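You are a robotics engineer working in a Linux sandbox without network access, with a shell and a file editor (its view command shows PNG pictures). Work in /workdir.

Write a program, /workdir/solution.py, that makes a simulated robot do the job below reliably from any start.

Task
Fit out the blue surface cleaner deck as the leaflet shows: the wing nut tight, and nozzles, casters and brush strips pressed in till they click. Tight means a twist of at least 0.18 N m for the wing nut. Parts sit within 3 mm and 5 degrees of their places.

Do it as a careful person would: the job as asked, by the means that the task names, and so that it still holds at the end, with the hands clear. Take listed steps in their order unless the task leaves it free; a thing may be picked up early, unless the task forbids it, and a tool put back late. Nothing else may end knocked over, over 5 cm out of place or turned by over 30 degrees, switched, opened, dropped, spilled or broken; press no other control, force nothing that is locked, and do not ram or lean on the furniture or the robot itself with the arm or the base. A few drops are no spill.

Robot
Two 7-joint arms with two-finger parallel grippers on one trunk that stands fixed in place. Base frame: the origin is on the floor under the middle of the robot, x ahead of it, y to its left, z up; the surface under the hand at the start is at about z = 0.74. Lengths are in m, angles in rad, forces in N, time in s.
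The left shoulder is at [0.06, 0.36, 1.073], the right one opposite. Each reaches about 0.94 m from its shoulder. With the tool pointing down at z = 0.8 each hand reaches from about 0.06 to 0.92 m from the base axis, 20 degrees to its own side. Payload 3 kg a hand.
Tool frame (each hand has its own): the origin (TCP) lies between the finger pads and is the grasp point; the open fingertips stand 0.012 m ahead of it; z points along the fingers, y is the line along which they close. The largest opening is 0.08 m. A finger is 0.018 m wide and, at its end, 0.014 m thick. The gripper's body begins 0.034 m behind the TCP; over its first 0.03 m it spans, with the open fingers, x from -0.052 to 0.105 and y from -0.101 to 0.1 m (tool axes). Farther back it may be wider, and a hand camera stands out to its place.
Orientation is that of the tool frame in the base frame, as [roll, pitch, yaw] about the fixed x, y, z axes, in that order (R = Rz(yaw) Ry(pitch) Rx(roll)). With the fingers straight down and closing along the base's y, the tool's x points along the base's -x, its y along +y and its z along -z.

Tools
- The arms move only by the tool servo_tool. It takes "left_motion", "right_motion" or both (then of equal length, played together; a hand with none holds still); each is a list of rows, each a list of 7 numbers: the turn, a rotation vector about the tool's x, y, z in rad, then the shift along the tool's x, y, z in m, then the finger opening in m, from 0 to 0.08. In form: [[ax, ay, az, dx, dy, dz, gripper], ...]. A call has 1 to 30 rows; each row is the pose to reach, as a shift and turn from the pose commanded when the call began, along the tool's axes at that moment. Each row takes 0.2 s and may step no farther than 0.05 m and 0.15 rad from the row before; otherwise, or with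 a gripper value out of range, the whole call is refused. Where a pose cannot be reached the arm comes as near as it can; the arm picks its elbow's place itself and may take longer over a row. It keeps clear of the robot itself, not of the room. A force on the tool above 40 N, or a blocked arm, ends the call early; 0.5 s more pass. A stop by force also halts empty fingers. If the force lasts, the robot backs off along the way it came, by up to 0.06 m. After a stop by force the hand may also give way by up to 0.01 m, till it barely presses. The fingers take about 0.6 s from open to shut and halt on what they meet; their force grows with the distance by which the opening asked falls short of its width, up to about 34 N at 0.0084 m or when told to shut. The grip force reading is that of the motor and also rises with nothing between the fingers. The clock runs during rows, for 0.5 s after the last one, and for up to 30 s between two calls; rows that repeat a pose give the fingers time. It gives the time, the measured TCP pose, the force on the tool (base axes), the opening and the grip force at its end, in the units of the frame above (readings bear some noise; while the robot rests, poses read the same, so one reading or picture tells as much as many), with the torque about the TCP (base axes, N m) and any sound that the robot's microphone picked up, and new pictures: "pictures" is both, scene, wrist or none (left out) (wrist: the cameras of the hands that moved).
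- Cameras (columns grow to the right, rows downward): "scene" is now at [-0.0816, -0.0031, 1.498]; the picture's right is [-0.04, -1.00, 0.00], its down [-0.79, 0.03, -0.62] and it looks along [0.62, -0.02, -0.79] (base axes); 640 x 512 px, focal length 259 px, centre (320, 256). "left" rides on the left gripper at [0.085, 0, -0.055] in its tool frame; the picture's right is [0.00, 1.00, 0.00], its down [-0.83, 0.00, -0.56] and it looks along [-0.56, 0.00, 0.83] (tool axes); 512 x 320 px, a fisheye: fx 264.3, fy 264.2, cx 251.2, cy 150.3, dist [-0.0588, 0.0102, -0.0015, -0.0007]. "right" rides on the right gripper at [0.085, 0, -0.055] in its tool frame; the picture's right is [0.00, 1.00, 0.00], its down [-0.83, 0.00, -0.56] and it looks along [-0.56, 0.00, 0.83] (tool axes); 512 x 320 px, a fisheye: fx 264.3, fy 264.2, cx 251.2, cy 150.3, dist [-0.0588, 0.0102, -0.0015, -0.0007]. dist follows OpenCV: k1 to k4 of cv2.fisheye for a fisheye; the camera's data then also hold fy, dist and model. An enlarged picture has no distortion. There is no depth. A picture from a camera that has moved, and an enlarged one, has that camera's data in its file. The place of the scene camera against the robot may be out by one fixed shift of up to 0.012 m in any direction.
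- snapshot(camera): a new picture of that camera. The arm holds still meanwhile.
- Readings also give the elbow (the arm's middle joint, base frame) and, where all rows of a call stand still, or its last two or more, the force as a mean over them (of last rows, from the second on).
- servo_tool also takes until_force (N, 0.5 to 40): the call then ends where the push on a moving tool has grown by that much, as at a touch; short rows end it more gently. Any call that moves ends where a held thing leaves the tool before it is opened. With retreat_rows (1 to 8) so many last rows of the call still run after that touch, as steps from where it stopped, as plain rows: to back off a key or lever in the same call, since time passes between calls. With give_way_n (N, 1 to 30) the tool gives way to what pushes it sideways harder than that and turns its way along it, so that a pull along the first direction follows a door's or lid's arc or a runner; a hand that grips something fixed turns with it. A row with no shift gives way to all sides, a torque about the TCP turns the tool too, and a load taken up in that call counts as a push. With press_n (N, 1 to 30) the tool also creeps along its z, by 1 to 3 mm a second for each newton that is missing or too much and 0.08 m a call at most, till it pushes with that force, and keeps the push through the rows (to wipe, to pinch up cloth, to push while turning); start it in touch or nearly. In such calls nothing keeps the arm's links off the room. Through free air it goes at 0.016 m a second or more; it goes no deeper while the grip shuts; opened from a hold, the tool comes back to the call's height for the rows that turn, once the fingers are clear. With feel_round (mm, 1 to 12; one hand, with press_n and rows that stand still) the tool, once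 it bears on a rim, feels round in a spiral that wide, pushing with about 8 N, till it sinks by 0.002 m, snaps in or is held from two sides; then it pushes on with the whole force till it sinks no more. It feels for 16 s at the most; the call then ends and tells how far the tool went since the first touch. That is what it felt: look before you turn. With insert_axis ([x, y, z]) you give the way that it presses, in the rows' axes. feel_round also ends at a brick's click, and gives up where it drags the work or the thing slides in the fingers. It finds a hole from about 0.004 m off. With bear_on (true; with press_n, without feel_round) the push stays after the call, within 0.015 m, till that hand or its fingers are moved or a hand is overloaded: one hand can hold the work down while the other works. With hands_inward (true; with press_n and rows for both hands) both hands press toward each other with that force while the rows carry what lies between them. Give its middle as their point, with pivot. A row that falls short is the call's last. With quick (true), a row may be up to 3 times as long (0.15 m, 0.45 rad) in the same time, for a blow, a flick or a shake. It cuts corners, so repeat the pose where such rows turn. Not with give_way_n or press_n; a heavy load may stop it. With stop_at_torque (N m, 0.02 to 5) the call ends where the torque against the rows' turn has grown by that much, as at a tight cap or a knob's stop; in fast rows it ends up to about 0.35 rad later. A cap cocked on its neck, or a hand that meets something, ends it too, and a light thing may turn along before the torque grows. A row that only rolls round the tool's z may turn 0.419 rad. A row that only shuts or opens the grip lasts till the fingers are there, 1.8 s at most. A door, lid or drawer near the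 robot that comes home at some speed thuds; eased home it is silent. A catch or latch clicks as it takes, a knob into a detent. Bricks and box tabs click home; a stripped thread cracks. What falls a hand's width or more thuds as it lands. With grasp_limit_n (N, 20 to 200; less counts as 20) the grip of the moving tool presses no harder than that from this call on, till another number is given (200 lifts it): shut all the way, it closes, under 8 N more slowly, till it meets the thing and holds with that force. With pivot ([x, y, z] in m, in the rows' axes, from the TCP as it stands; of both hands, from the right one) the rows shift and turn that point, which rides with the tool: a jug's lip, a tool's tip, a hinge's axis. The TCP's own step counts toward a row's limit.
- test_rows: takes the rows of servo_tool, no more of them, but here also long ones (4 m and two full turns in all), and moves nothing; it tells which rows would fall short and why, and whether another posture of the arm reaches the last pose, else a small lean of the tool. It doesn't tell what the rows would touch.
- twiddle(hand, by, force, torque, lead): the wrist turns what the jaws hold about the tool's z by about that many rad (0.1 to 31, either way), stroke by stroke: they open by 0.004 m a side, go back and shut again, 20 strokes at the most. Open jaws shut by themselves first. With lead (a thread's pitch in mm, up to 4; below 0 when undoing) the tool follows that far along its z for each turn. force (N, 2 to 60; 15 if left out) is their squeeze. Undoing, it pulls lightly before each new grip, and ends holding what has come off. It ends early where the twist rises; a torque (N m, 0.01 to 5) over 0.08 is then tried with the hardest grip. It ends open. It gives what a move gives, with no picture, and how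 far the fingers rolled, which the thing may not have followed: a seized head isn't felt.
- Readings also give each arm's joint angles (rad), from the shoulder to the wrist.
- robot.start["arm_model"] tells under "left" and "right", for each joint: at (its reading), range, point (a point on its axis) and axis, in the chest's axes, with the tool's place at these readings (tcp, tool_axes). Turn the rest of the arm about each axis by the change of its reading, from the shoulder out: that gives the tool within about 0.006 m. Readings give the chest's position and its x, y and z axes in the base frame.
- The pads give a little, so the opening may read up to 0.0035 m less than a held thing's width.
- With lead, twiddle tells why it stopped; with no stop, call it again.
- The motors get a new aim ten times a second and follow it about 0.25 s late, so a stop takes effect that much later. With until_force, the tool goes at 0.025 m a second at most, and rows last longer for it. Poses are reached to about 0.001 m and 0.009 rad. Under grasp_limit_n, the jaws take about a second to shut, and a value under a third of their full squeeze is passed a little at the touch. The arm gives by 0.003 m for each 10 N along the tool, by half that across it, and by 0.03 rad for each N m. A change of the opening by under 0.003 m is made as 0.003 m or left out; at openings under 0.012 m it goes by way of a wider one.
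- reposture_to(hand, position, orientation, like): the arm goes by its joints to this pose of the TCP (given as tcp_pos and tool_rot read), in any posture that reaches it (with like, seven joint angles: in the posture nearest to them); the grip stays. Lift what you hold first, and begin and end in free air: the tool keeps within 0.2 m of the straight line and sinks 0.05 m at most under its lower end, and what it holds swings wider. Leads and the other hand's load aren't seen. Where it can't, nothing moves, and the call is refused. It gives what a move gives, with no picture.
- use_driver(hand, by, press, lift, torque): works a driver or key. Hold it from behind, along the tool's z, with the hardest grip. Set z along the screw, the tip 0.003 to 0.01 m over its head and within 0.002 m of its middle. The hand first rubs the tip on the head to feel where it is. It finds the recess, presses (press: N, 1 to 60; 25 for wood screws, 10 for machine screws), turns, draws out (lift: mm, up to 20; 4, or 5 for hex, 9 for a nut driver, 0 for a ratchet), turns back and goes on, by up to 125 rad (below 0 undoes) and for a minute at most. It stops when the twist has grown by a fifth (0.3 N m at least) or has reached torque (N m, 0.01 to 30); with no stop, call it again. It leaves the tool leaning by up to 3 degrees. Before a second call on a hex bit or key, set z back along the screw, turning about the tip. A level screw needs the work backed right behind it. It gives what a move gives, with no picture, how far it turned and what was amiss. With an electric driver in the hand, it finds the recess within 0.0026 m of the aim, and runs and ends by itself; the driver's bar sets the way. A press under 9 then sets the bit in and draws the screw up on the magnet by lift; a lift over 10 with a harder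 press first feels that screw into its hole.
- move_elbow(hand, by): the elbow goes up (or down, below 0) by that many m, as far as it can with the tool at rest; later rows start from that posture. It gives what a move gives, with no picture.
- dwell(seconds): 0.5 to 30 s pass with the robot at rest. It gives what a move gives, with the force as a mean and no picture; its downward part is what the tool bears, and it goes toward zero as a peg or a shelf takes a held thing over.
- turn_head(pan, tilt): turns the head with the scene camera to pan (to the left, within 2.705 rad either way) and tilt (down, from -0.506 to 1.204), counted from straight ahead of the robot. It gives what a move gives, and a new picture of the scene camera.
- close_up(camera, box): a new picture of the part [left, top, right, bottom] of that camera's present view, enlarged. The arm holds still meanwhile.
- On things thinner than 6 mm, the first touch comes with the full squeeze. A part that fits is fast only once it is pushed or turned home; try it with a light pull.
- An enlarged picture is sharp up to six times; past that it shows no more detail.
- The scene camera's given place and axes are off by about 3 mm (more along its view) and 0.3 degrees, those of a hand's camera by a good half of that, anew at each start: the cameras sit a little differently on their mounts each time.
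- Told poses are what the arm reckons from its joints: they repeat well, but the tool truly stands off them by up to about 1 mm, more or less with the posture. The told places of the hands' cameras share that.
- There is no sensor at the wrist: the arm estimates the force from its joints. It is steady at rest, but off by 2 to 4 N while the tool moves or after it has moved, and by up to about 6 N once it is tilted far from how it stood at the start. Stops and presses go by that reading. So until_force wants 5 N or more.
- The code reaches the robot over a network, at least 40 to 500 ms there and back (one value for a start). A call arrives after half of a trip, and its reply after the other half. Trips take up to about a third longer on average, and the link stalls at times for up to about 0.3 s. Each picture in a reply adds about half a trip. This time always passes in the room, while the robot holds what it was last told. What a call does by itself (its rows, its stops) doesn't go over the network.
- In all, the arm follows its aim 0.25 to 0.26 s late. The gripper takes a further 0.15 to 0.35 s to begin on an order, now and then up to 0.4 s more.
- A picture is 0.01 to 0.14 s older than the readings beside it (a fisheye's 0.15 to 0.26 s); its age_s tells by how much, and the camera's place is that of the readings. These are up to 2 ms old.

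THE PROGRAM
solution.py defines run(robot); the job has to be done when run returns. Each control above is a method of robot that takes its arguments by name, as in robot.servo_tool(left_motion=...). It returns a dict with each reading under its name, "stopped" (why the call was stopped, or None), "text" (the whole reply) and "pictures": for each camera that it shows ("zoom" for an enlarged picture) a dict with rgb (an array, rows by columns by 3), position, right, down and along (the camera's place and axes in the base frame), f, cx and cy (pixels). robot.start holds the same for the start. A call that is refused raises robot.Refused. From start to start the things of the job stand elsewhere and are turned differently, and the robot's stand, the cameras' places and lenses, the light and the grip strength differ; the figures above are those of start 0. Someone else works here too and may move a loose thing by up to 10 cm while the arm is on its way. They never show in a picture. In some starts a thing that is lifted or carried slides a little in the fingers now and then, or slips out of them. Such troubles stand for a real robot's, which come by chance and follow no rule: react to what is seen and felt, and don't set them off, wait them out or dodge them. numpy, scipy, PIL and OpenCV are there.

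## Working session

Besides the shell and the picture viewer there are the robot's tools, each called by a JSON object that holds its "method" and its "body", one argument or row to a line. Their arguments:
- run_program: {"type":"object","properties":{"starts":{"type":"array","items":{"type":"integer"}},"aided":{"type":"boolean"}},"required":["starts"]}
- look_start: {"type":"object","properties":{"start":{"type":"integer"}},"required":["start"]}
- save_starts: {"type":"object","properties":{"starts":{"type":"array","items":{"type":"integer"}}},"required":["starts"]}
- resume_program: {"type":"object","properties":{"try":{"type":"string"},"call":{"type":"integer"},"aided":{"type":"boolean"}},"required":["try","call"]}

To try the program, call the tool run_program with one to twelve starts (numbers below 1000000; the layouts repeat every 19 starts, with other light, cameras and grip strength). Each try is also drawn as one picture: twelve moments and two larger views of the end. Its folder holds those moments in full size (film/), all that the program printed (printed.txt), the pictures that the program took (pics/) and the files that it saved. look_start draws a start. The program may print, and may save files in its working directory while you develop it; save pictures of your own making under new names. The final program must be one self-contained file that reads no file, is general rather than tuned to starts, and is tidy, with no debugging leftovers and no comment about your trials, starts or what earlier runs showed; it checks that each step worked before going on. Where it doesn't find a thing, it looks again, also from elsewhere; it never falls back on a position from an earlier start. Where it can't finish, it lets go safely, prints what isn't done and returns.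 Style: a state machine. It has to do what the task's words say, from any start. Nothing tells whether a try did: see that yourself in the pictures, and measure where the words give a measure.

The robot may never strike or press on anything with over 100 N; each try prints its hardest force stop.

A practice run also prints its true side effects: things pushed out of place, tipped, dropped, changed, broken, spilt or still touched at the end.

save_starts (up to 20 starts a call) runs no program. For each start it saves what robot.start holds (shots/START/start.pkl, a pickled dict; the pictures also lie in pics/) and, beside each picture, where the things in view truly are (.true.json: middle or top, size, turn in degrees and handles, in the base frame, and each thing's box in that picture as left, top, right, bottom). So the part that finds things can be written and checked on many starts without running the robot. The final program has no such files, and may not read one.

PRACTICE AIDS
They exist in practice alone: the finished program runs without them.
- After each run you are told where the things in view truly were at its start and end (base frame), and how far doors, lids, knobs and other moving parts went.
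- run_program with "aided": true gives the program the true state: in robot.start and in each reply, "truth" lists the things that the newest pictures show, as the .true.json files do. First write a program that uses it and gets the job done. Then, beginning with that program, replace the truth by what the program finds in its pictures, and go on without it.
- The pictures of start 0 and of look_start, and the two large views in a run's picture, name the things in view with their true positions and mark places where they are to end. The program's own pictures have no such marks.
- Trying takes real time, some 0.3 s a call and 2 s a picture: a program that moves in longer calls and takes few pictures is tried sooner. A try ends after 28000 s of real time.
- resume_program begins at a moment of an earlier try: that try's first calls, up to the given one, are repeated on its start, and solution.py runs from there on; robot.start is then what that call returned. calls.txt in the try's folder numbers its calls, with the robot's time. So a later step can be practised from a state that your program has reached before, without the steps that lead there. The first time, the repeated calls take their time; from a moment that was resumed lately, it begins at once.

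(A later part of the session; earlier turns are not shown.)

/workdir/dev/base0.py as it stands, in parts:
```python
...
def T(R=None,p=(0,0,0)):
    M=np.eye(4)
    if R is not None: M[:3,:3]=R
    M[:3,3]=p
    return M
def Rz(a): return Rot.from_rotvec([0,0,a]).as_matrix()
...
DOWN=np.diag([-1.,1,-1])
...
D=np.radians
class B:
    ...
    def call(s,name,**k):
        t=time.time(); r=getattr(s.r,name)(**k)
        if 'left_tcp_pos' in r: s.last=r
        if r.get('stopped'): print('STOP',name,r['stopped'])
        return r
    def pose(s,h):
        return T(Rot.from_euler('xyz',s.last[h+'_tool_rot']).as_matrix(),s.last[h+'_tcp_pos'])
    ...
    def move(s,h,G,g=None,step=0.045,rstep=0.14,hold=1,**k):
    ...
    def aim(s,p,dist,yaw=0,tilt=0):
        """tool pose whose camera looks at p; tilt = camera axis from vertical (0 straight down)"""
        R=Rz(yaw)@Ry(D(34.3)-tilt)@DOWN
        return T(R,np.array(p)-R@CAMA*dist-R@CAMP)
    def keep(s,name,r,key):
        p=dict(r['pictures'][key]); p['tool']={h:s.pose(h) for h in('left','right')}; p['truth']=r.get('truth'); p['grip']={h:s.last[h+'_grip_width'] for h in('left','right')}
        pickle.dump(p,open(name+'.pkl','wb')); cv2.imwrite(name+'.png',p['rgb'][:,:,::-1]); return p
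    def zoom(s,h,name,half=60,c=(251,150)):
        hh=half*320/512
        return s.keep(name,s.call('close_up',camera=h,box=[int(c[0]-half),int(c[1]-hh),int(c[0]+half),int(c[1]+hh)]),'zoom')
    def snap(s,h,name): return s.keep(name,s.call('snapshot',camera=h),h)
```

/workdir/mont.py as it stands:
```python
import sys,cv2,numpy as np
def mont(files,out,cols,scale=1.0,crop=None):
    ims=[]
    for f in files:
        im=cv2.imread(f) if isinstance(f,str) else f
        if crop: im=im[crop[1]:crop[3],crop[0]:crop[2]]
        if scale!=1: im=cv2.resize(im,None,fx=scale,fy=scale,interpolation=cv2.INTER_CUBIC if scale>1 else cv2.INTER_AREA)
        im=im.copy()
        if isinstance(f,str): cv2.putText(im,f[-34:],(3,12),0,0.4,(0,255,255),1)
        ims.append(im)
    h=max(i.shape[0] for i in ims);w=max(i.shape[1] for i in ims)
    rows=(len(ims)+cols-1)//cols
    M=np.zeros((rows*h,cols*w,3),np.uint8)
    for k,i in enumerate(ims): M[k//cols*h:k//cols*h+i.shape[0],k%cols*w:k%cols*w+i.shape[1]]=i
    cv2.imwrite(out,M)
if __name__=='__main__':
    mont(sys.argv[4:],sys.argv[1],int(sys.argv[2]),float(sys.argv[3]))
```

View /workdir/v/a.png

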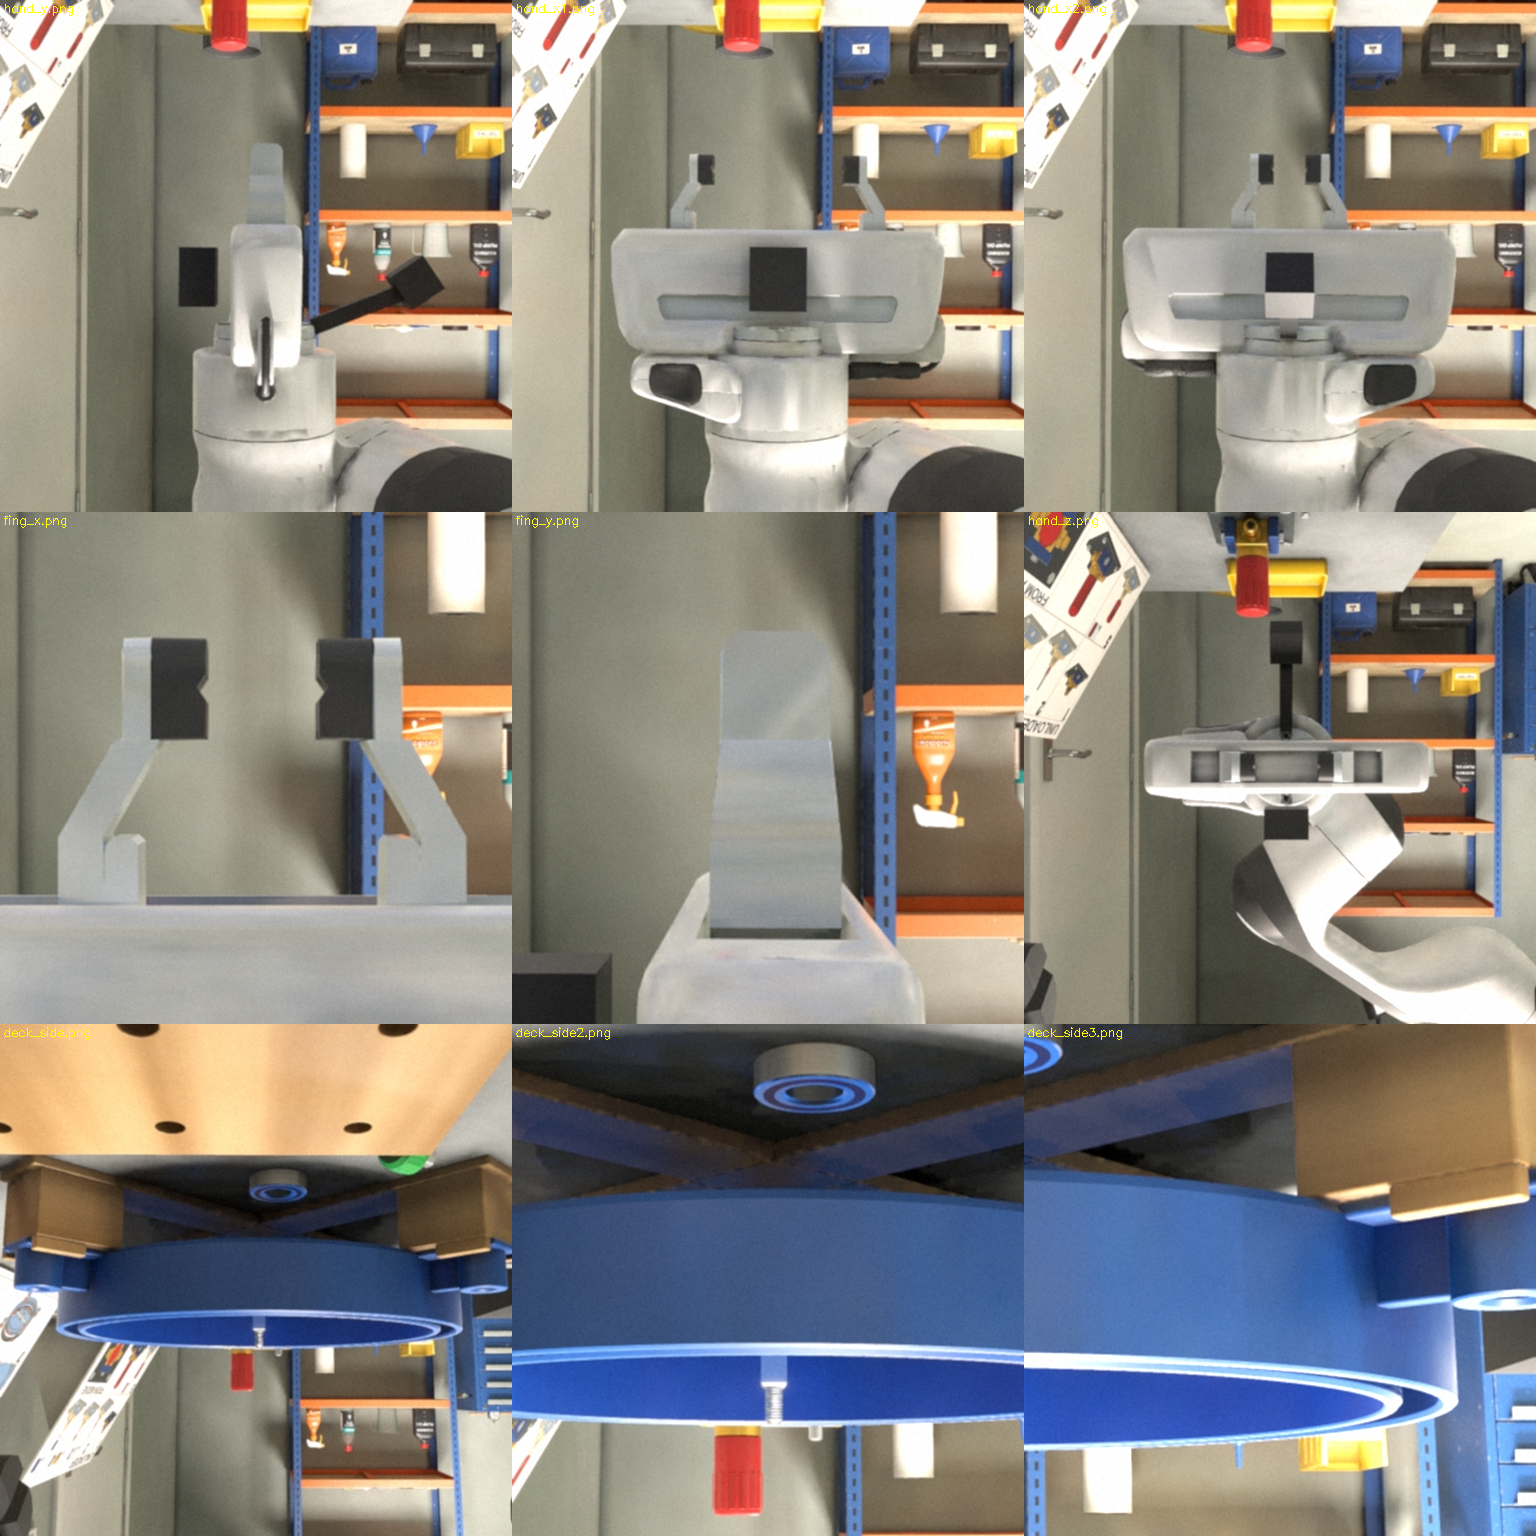

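```bash
cd /workdir; cat > dev/rect.py <<'E'
import numpy as np,cv2,pickle
from scipy.spatial.transform import Rotation as Rot
def load(f): return pickle.load(open(f,'rb'))
def proj(p,X):
    d=np.asarray(X)-p['position']; z=d@p['along']
    return np.stack([p['cx']+p['f']*(d@p['right'])/z-0.5,p['cy']+p['f']*(d@p['down'])/z-0.5],-1)
def rect(p,o,u,v,ur,vr,s,grid=10):
    """ur,vr ranges in mm; s px/mm; u right, v up"""
    us=np.arange(ur[0],ur[1],1/s); vs=np.arange(vr[1],vr[0],-1/s)
    U,V=np.meshgrid(us,vs); X=np.array(o)+U[...,None]*np.array(u)/1e3+V[...,None]*np.array(v)/1e3
    m=proj(p,X).astype(np.float32); im=cv2.remap(p['rgb'][:,:,::-1],m[...,0],m[...,1],cv2.INTER_CUBIC)
    ov=im.copy()
    for a in np.arange(np.ceil(ur[0]/grid)*grid,ur[1],grid):
        x=int(round((a-ur[0])*s)); cv2.line(ov,(x,0),(x,im.shape[0]),(0,255,255),1)
    for a in np.arange(np.ceil(vr[0]/grid)*grid,vr[1],grid):
        y=int(round((vr[1]-a)*s)); cv2.line(ov,(0,y),(im.shape[1],y),(0,255,255),1)
    im=cv2.addWeighted(im,.7,ov,.3,0)
    for a in np.arange(np.ceil(ur[0]/grid)*grid,ur[1],grid): cv2.putText(im,'%g'%a,(int((a-ur[0])*s)-8,12),0,.36,(0,255,255),1)
    for a in np.arange(np.ceil(vr[0]/grid)*grid,vr[1],grid): cv2.putText(im,'%g'%a,(0,int((vr[1]-a)*s)+4),0,.36,(0,255,255),1)
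    return im
E
cat > /tmp/a.py <<'E'
import sys; sys.path[:0]=['/workdir','/workdir/dev']
from rect import *; from mont import mont
R='/workdir/runs/005_start17/'
ims=[]
p=load(R+'hand_y.pkl'); t=p['tool']['left']; ims.append(rect(p,t[:3,3],t[:3,0],-t[:3,2],(-90,130),(-20,220),3.3,20))
p=load(R+'hand_x1.pkl'); t=p['tool']['left']; print(t[:3,0]); ims.append(rect(p,t[:3,3],t[:3,1],-t[:3,2],(-120,120),(-20,220),3.3,20))
p=load(R+'fing_x.pkl'); t=p['tool']['left']; print(p['grip']); ims.append(rect(p,t[:3,3],t[:3,1],-t[:3,2],(-42,42),(-20,50),9,5))
p=load(R+'hand_z.pkl'); t=p['tool']['left']; ims.append(rect(p,t[:3,3]-t[:3,2]*.045,t[:3,1],t[:3,0],(-120,120),(-80,120),3.3,20))
mont(ims,'/workdir/v/a.png',2)
E
python3 /tmp/a.py
```

```text
[-2.03673204e-04  9.99999979e-01  0.00000000e+00]
{'left': 0.0197, 'right': 0.0799}
```

View /workdir/v/a.png

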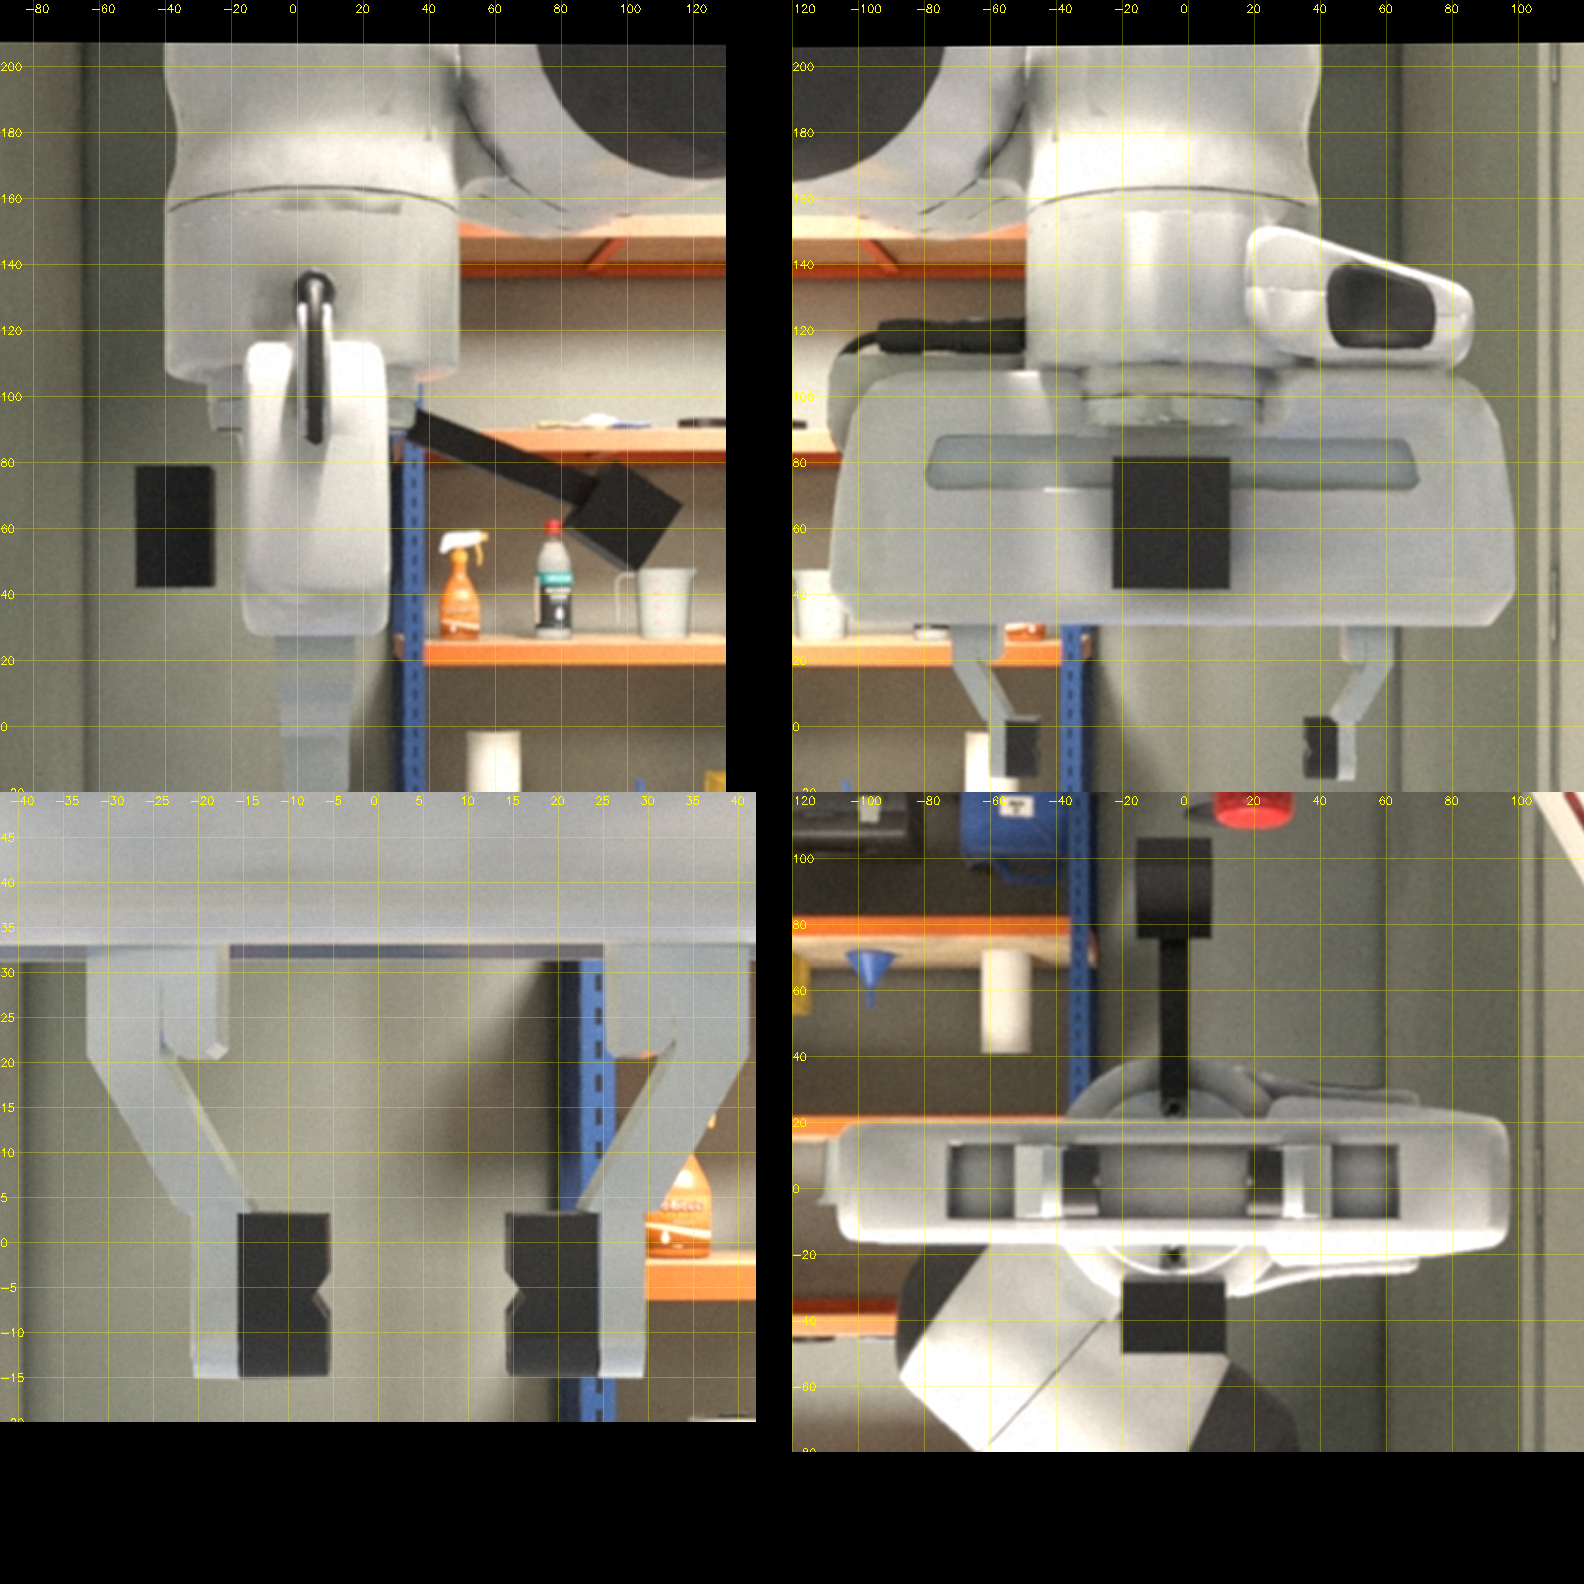

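```bash
cd /workdir; cat dev/base0.py > solution.py; cat >> solution.py <<'E'
def run(robot):
    b=B(robot); t0=time.time()
    h='right'
    dk=np.array([0.615,-0.07,0.78])
    b.move('left',T(DOWN,[0.45,0.45,1.1]))
    b.move(h,b.aim(dk,0.4,0,D(0))); b.zoom(h,'top',150)
    b.move(h,b.aim(dk+[0,0,0.1],0.4,D(90),D(60)))
    b.move(h,b.aim(dk,0.45,D(90),D(70))); b.zoom(h,'side',100)
    b.move(h,b.aim(dk+[0,0,0.1],0.4,D(45),D(60)))
    b.move(h,b.aim(dk,0.40,D(10),D(65))); p=b.zoom(h,'front',100)
    r=robot.snapshot(camera='right'); print([t for t in r['truth'] if 'bear' in t['name']] if isinstance(r['truth'],list) else r['truth'])
E
```

```text
(no output)
```

{"method": "run_program", "body": {
  "starts": [16],
  "aided": true
}}

```text
start 16: the program ran to its end; ended at 16 s after 10 calls; force stops 0; side effects: none; picture: runs/006_start16/film.png
truly, at the start (base frame, m): spray bar middle [0.63, -0.445, 0.749], turned 0.0 degrees; wing nut middle [0.486, -0.279, 0.747], turned -97.0 degrees; cleaner nozzle middle [0.56, -0.503, 0.75], turned -42.0 degrees; cleaner nozzle middle [0.884, -0.272, 0.75], turned -25.0 degrees; stem caster middle [0.521, -0.349, 0.776], turned -32.0 degrees; stem caster middle [0.712, -0.507, 0.753], turned -62.0 degrees; stem caster middle [0.691, -0.236, 0.753], turned 49.0 degrees; stem caster middle [0.454, -0.425, 0.753], turned -63.0 degrees; brush strip middle [0.652, 0.131, 0.758], turned 3.0 degrees; brush strip middle [0.61, 0.188, 0.758], turned 0.0 degrees; brush strip middle [0.586, 0.264, 0.758], turned 13.0 degrees; brush strip middle [0.56, 0.388, 0.758], turned -169.0 degrees; parts block middle [0.624, -0.347, 0.751], turned -88.0 degrees; cleaner deck middle [0.615, -0.07, 0.79],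 turned -90.0 degrees; new piston middle [0.58, 0.465, 0.772], turned -90.0 degrees; piston collar middle [0.58, 0.465, 0.747], turned -90.0 degrees
truly, at the end (base frame, m): spray bar middle [0.63, -0.445, 0.749], turned 0.0 degrees; wing nut middle [0.486, -0.279, 0.747], turned -97.0 degrees; cleaner nozzle middle [0.56, -0.503, 0.75], turned -42.0 degrees; cleaner nozzle middle [0.884, -0.272, 0.75], turned -25.0 degrees; stem caster middle [0.521, -0.349, 0.776], turned -32.0 degrees; stem caster middle [0.712, -0.507, 0.753], turned -62.0 degrees; stem caster middle [0.691, -0.236, 0.753], turned 49.0 degrees; stem caster middle [0.454, -0.425, 0.753], turned -63.0 degrees; brush strip middle [0.652, 0.131, 0.758], turned 3.0 degrees; brush strip middle [0.61, 0.188, 0.758], turned 0.0 degrees; brush strip middle [0.586, 0.264, 0.758], turned 13.0 degrees; brush strip middle [0.56, 0.388, 0.758], turned -169.0 degrees; cleaner deck middle [0.615, -0.07, 0.79], turned -90.0 degrees; new piston middle [0.58, 0.465, 0.772], turned -90.0 degrees; piston collar middle [0.58, 0.465, 0.747], turned -90.0 degrees; pressure knob middle [0.64, 0.63, 0.825], turned -90.0 degrees
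short right [-0.0036  0.0098 -0.0004] head pan, tilt: [-0.033, 0.84]
[]
```

```bash
cd /workdir; R=$(ls -d runs/* | tail -1); cd $R; python3 ../../mont.py ../../v/a.png 3 1 top.png side.png front.png
```

```text
(no output)
```

View /workdir/v/a.png

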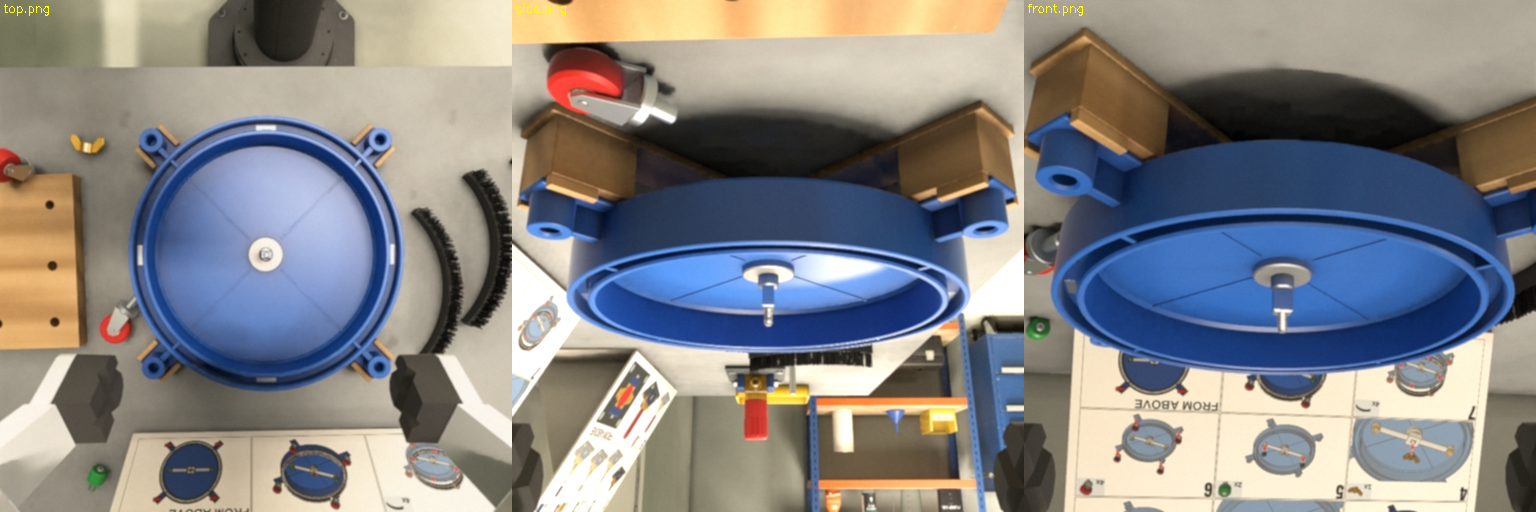

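```bash
cd /workdir; cat dev/base0.py > solution.py; cat >> solution.py <<'E'
def run(robot):
    b=B(robot); t0=time.time()
    h='right'
    dk=np.array([0.615,-0.07,0.78])
    def tr():
        r=robot.snapshot(camera=h); print([t for t in r['truth'] if 'bear' in t['name']] if isinstance(r['truth'],list) else r['truth'])
    b.move('left',T(DOWN,[0.45,0.45,1.1]))
    b.move(h,T(DOWN,[0.6,-0.3,1.1]))
    b.move(h,T(Rz(D(130))@DOWN,[0.78,-0.3,1.05]))
    b.move(h,b.aim(dk+[0.12,0,-0.03],0.3,D(115),D(50))); b.zoom(h,'top',130); tr()
    b.move(h,T(Rz(D(90))@DOWN,[0.6,-0.4,1.1]));b.zoom(h,'side',200); tr()
    h='left'
    b.move(h,b.aim(dk+[0,0,0.1],0.4,D(-90),D(60)))
    b.move(h,b.aim(dk,0.40,D(-90),D(65))); p=b.zoom(h,'front',120); tr()
E
```

```text
(no output)
```

{"method": "run_program", "body": {
  "starts": [16],
  "aided": true
}}

```text
start 16: the program ran to its end; ended at 19 s after 13 calls; force stops 0; side effects: none; picture: runs/007_start16/film.png
truly, at the start (base frame, m): spray bar middle [0.63, -0.445, 0.749], turned 0.0 degrees; wing nut middle [0.486, -0.279, 0.747], turned -97.0 degrees; cleaner nozzle middle [0.56, -0.503, 0.75], turned -42.0 degrees; cleaner nozzle middle [0.884, -0.272, 0.75], turned -25.0 degrees; stem caster middle [0.521, -0.349, 0.776], turned -32.0 degrees; stem caster middle [0.712, -0.507, 0.753], turned -62.0 degrees; stem caster middle [0.691, -0.236, 0.753], turned 49.0 degrees; stem caster middle [0.454, -0.425, 0.753], turned -63.0 degrees; brush strip middle [0.652, 0.131, 0.758], turned 3.0 degrees; brush strip middle [0.61, 0.188, 0.758], turned 0.0 degrees; brush strip middle [0.586, 0.264, 0.758], turned 13.0 degrees; brush strip middle [0.56, 0.388, 0.758], turned -169.0 degrees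; parts block middle [0.624, -0.347, 0.751], turned -88.0 degrees; cleaner deck middle [0.615, -0.07, 0.79], turned -90.0 degrees; new piston middle [0.58, 0.465, 0.772], turned -90.0 degrees; piston collar middle [0.58, 0.465, 0.747], turned -90.0 degrees
truly, at the end (base frame, m): ball bearing middle [0.755, -0.074, 0.744], turned -149.0 degrees; spray bar middle [0.63, -0.445, 0.749], turned 0.0 degrees; wing nut middle [0.486, -0.279, 0.747], turned -97.0 degrees; cleaner nozzle middle [0.56, -0.503, 0.75], turned -42.0 degrees; cleaner nozzle middle [0.884, -0.272, 0.75], turned -25.0 degrees; stem caster middle [0.521, -0.349, 0.776], turned -32.0 degrees; stem caster middle [0.712, -0.507, 0.753], turned -62.0 degrees; stem caster middle [0.691, -0.236, 0.753], turned 49.0 degrees; stem caster middle [0.454, -0.425, 0.753], turned -63.0 degrees; brush strip middle [0.652, 0.131, 0.758], turned 3.0 degrees; brush strip middle [0.61, 0.188, 0.758], turned 0.0 degrees; brush strip middle [0.586, 0.264, 0.758], turned 13.0 degrees; brush strip middle [0.56, 0.388, 0.758], turned -169.0 degrees; cleaner deck middle [0.615, -0.07, 0.79], turned -90.0 degrees; new piston middle [0.58, 0.465, 0.772], turned -90.0 degrees; piston collar middle [0.58, 0.465, 0.747], turned -90.0 degrees
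[{'name': 'ball bearing', 'centre': [0.755, -0.074, 0.744], 'size': [0.032, 0.032, 0.009], 'yaw': -149.0, 'tilt': 0, 'foot_top_z': [0.74, 0.749]}]
[{'name': 'ball bearing', 'centre': [0.755, -0.074, 0.744], 'size': [0.032, 0.032, 0.009], 'yaw': -149.0, 'tilt': 0, 'foot_top_z': [0.74, 0.749]}]
[{'name': 'ball bearing', 'centre': [0.755, -0.074, 0.744], 'size': [0.032, 0.032, 0.009], 'yaw': -149.0, 'tilt': 0, 'foot_top_z': [0.74, 0.749]}]
```

```bash
cd /workdir; R=$(ls -d runs/* | tail -1); cd $R; python3 ../../mont.py ../../v/a.png 3 1 top.png side.png front.png
```

```text
(no output)
```

View /workdir/v/a.png

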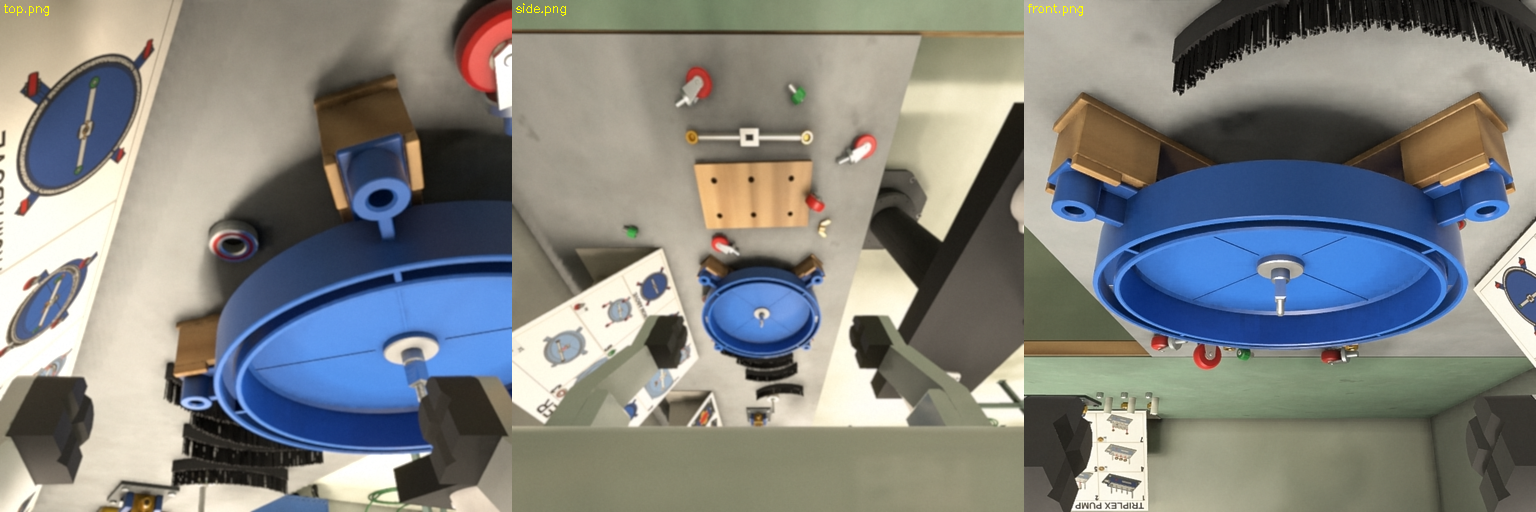

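```bash
cd /workdir; cat > /tmp/a.py <<'E'
import sys; sys.path[:0]=['/workdir','/workdir/dev']
from rect import *; from mont import mont
R='/workdir/runs/004_start12/'
ims=[]
def ax(yaw):
    a=np.radians(yaw); return np.array([np.cos(a),np.sin(a),0]),np.array([-np.sin(a),np.cos(a),0])
x,y=ax(-78); ims.append(rect(load(R+'cast_top.pkl'),[0.388,-0.351,0.753],x,-y,(-35,35),(-40,40),10,5))
x,y=ax(-130); ims.append(rect(load(R+'nut_top.pkl'),[0.328,-0.258,0.7475],x,-y,(-25,25),(-28,28),14,2))
x,y=ax(93); ims.append(rect(load(R+'noz_top.pkl'),[0.703,-0.367,0.7505],x,-y,(-18,18),(-20,20),19,2))
ims.append(rect(load(R+'spin_side.pkl'),[0.515,-0.07,0.75],[0,-1,0],[0,0,1],(-25,25),(15,90),10.5,5))
mont(ims,'/workdir/v/a.png',2)
E
python3 /tmp/a.py
```

```text
(no output)
```

View /workdir/v/a.png

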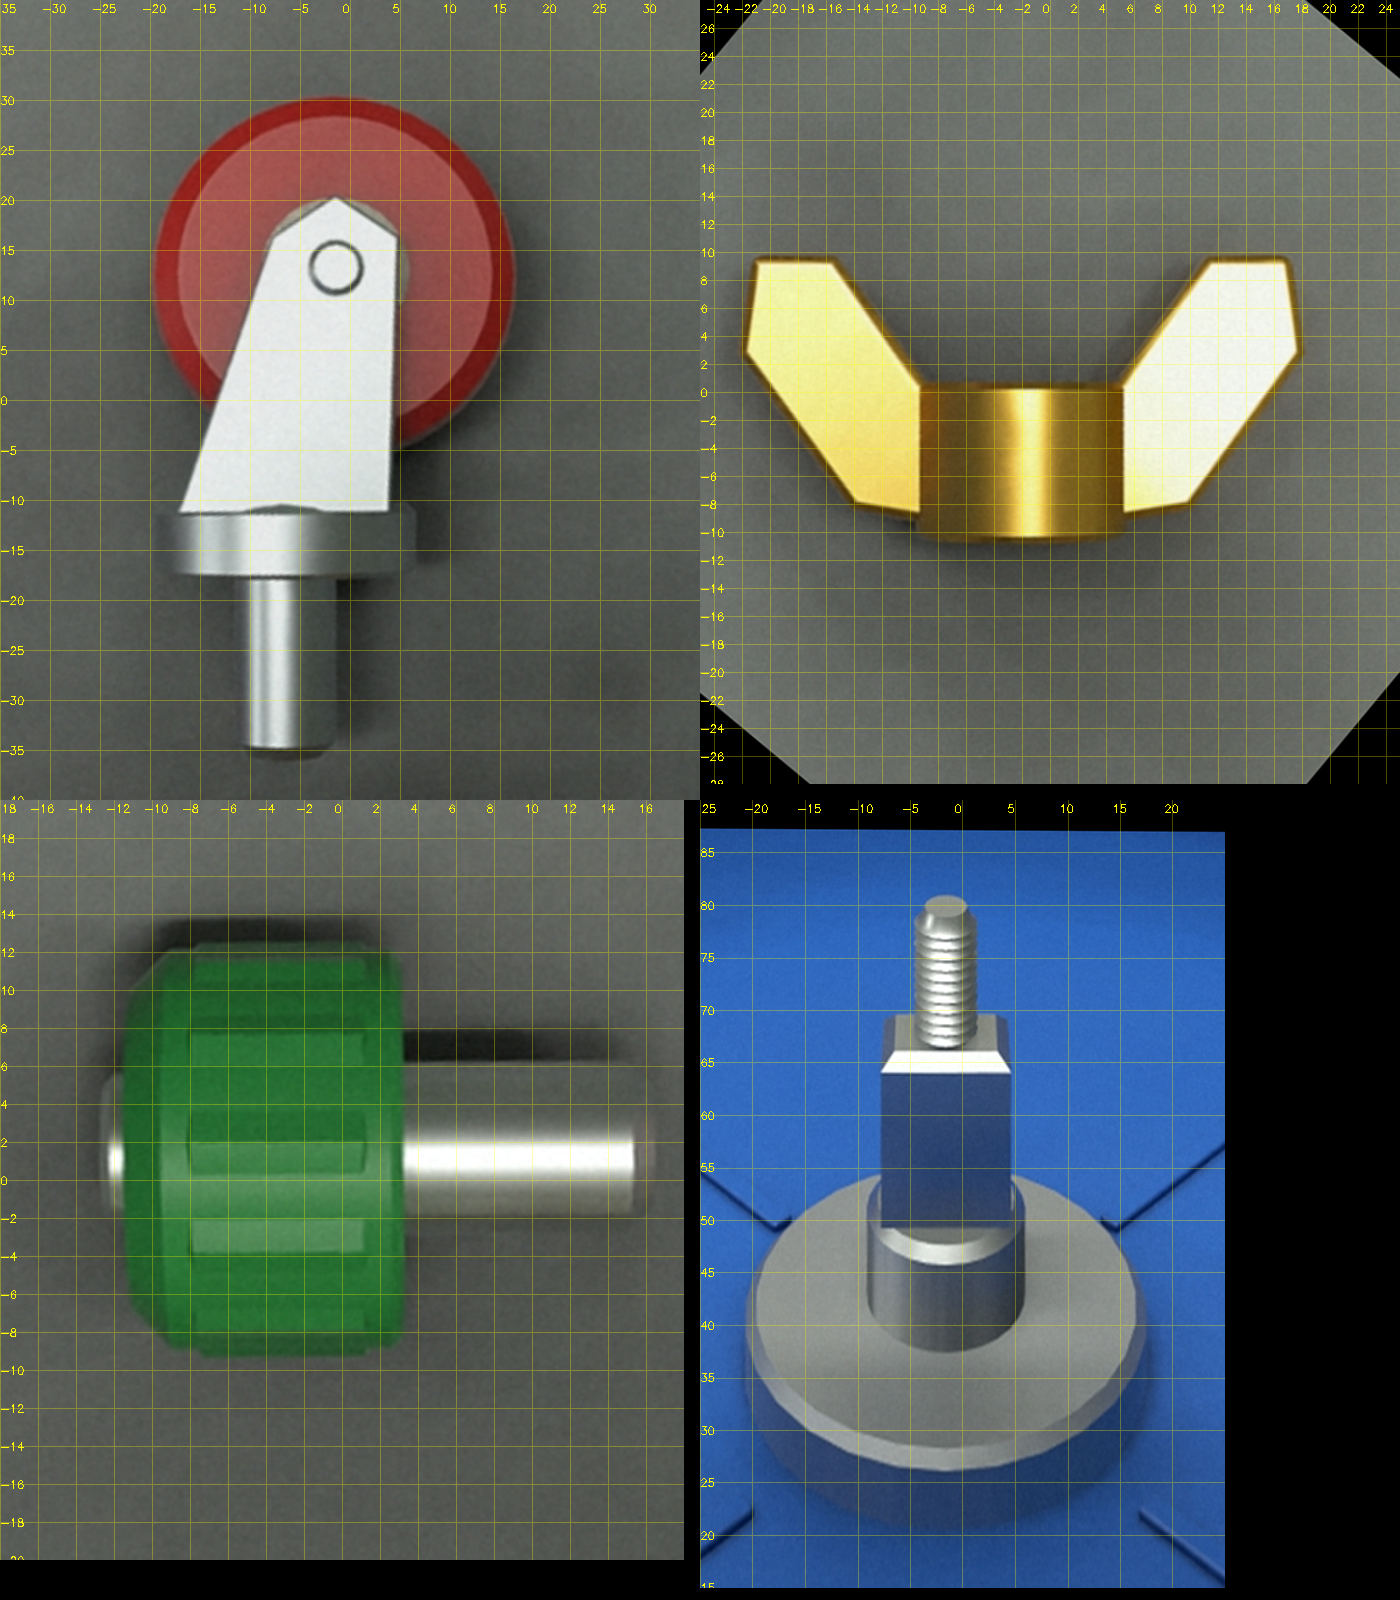

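```bash
cd /workdir; cat dev/base0.py > solution.py; cat >> solution.py <<'E'
def run(robot):
    b=B(robot); t0=time.time()
    def box(h,name,bx): return b.keep(name,b.call('close_up',camera=h,box=bx),'zoom')
    h='left'
    b.move(h,T(DOWN,[0.45,0.2,1.1]))
    box(h,'f80',[100,120,400,320])
    b.move(h,b.pose(h),g=0.04,hold=5); box(h,'f40',[160,170,340,320])
    b.move(h,b.pose(h),g=0.0,hold=5); box(h,'f0',[200,195,300,295])
    b.move(h,b.pose(h),g=0.03,hold=3)
    # right hand horizontal, pointing +y, camera down
    RA=np.array([[0,0,-1.],[-1,0,0],[0,1,0]]).T
    print(np.linalg.det(RA))
    P=np.array([0.45,-0.05,1.0])
    r=b.move('right',T(RA,P),g=0.008); print(r['text'])
    for dz in (0.1,0.05,0.03,0.024,0.02):
        r=b.move('left',T(DOWN,P+[0,0,dz]) @T(Rz(D(90))),step=0.02)
        print(dz,r['left_tcp_pos'],r['right_tcp_pos'],r['left_ft_force'],r['stopped'],[l for l in r['text'].split('\n') if ':' not in l[:30]])
    b.snap('scene','sc'); box('left','hl',[160,170,340,320]); box('right','hr',[160,170,340,320])
    print(r['text']); print(r.keys())
    print(robot.test_rows(left_motion=[[0,0,0,0,0,0.01,0.03],[0,0,0,0,0,0.03,0.03]])['text'])
E
```

```text
(no output)
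```

{"method": "run_program", "body": {
  "starts": [12]
}}

```text
start 12: the program ran to its end; ended at 22 s after 17 calls; force stops 0; side effects: none; picture: runs/008_start12/film.png
truly, at the start (base frame, m): ball bearing middle [0.389, -0.02, 0.744], turned 101.0 degrees; spray bar middle [0.491, -0.448, 0.749], turned 20.0 degrees; wing nut middle [0.328, -0.258, 0.747], turned -130.0 degrees; cleaner nozzle middle [0.593, -0.246, 0.75], turned -83.0 degrees; cleaner nozzle middle [0.703, -0.367, 0.75], turned 93.0 degrees; stem caster middle [0.393, -0.281, 0.753], turned 112.0 degrees; stem caster middle [0.388, -0.351, 0.753], turned -78.0 degrees; stem caster middle [0.695, -0.265, 0.753], turned 38.0 degrees; stem caster middle [0.312, -0.182, 0.753], turned -57.0 degrees; brush strip middle [0.518, 0.117, 0.758], turned 1.0 degrees; brush strip middle [0.51, 0.188, 0.758], turned 0.0 degrees; brush strip middle [0.553, 0.267, 0.758], turned 16.0 degrees; brush strip middle [0.544, 0.379, 0.758], turned -166.0 degrees; cleaner deck middle [0.515, -0.07, 0.79], turned -90.0 degrees; parts block middle [0.545, -0.325, 0.751], turned -90.0 degrees; new piston middle [0.48, 0.465, 0.772], turned -90.0 degrees
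truly, at the end (base frame, m): ball bearing middle [0.389, -0.02, 0.744], turned 101.0 degrees; spray bar middle [0.491, -0.448, 0.749], turned 20.0 degrees; wing nut middle [0.328, -0.258, 0.747], turned -130.0 degrees; cleaner nozzle middle [0.703, -0.367, 0.75], turned 93.0 degrees; stem caster middle [0.393, -0.281, 0.753], turned 112.0 degrees; stem caster middle [0.388, -0.351, 0.753], turned -78.0 degrees; stem caster middle [0.695, -0.265, 0.753], turned 38.0 degrees; stem caster middle [0.312, -0.182, 0.753], turned -57.0 degrees; brush strip middle [0.518, 0.117, 0.758], turned 1.0 degrees; brush strip middle [0.51, 0.188, 0.758], turned 0.0 degrees; brush strip middle [0.553, 0.267, 0.758], turned 16.0 degrees; brush strip middle [0.544, 0.379, 0.758], turned -166.0 degrees; cleaner deck middle [0.515, -0.07, 0.79], turned -90.0 degrees; parts block middle [0.545, -0.325, 0.751], turned -90.0 degrees; leaflet middle [0.83, 0.001, 0.873], turned -93.0 degrees
 1.0001]
right_tool_rot: [-1.056, 1.567, 0.513]
right_ft_force: [6.4, -0.1, -3.7]
right_ft_torque: [0.36, 0.26, 0.56]
right_grip_width: 0.0081
right_grasp_force: 0.1
right_joint angles: [0.93, 0.122, -0.648, 2.562, 1.861, 1.503, -2.663]
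right_elbow: [0.1621, -0.3069, 1.379]
right joints allow a turn about the tool's z of: [4.712, -0.873]
chest position: [-0.0001, 0.0002, 1.0732]
chest axes: [[1.0, 0.0001, 0.0001], [-0.0001, 1.0, 0.0], [-0.0001, 0.0, 1.0]]
head pan, tilt: [-0.042, 0.932]
0.1 [0.4501, -0.0502, 1.1001] [0.4503, -0.0502, 1.0002] [-1.8, 2.4, 0.0] None ["left joints allow a turn about the tool's z of: [2.793, -2.793]"]
0.05 [0.4496, -0.0499, 1.0496] [0.4502, -0.0501, 1.0002] [-2.1, 0.7, 0.9] None ["left joints allow a turn about the tool's z of: [2.793, -2.793]"]
0.03 [0.4497, -0.0498, 1.0302] [0.4503, -0.0501, 1.0001] [0.0, -0.3, -0.2] None ["left joints allow a turn about the tool's z of: [2.967, -2.793]"]
0.024 [0.4499, -0.0497, 1.0245] [0.4503, -0.0501, 1.0002] [-0.3, 0.8, -0.2] None ["left joints allow a turn about the tool's z of: [2.967, -2.793]"]
0.02 [0.4504, -0.0501, 1.0214] [0.4503, -0.05, 0.9994] [-0.9, 0.8, 3.8] None ["left joints allow a turn about the tool's z of: [2.967, -2.793]"]
clock: 20.6
left_tcp_pos: [0.4504, -0.0501, 1.0214]
left_tool_rot: [3.14, 0.002, 1.571]
left_ft_force: [-0.9, 0.8, 3.8]
left_ft_torque: [-0.05, -0.17, -0.19]
left_grip_width: 0.03
left_grasp_force: 0.0
left_joint angles: [0.518, 0.11, 0.3, 2.072, -0.04, 0.963, -0.733]
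left_elbow: [0.146, 0.283, 1.3789]
right_tcp_pos: [0.4503, -0.05, 0.9994]
right_tool_rot: [-0.843, 1.569, 0.728]
right_ft_force: [6.1, 0.8, -8.0]
right_ft_torque: [0.47, 0.2, 0.59]
right_grip_width: 0.0081
right_grasp_force: 0.0
right_joint angles: [0.929, 0.124, -0.646, 2.562, 1.861, 1.506, -2.663]
right_elbow: [0.1622, -0.3061, 1.3779]
left joints allow a turn about the tool's z of: [2.967, -2.793]
chest position: [0.0, 0.0002, 1.0732]
chest axes: [[1.0, 0.0, 0.0], [0.0, 1.0, 0.0], [0.0, 0.0, 1.0]]
head pan, tilt: [-0.042, 0.932]
dict_keys(['stopped', 'text', 'clock', 'left_tcp_pos', 'left_tool_rot', 'left_ft_force', 'left_ft_torque', 'left_grip_width', 'left_grasp_force', 'left_joint angles', 'left_elbow', 'right_tcp_pos', 'right_tool_rot', 'right_ft_force', 'right_ft_torque', 'right_grip_width', 'right_grasp_force', 'right_joint angles', 'right_elbow', "left joints allow a turn about the tool's z of", 'chest position', 'chest axes', 'head pan, tilt', 'pictures'])
every row is in reach
```

```bash
cd /workdir; R=$(ls -d runs/* | tail -1); cd $R; python3 ../../mont.py ../../v/a.png 3 1 f80.png f40.png f0.png sc.png hl.png hr.png
```

```text
(no output)
```

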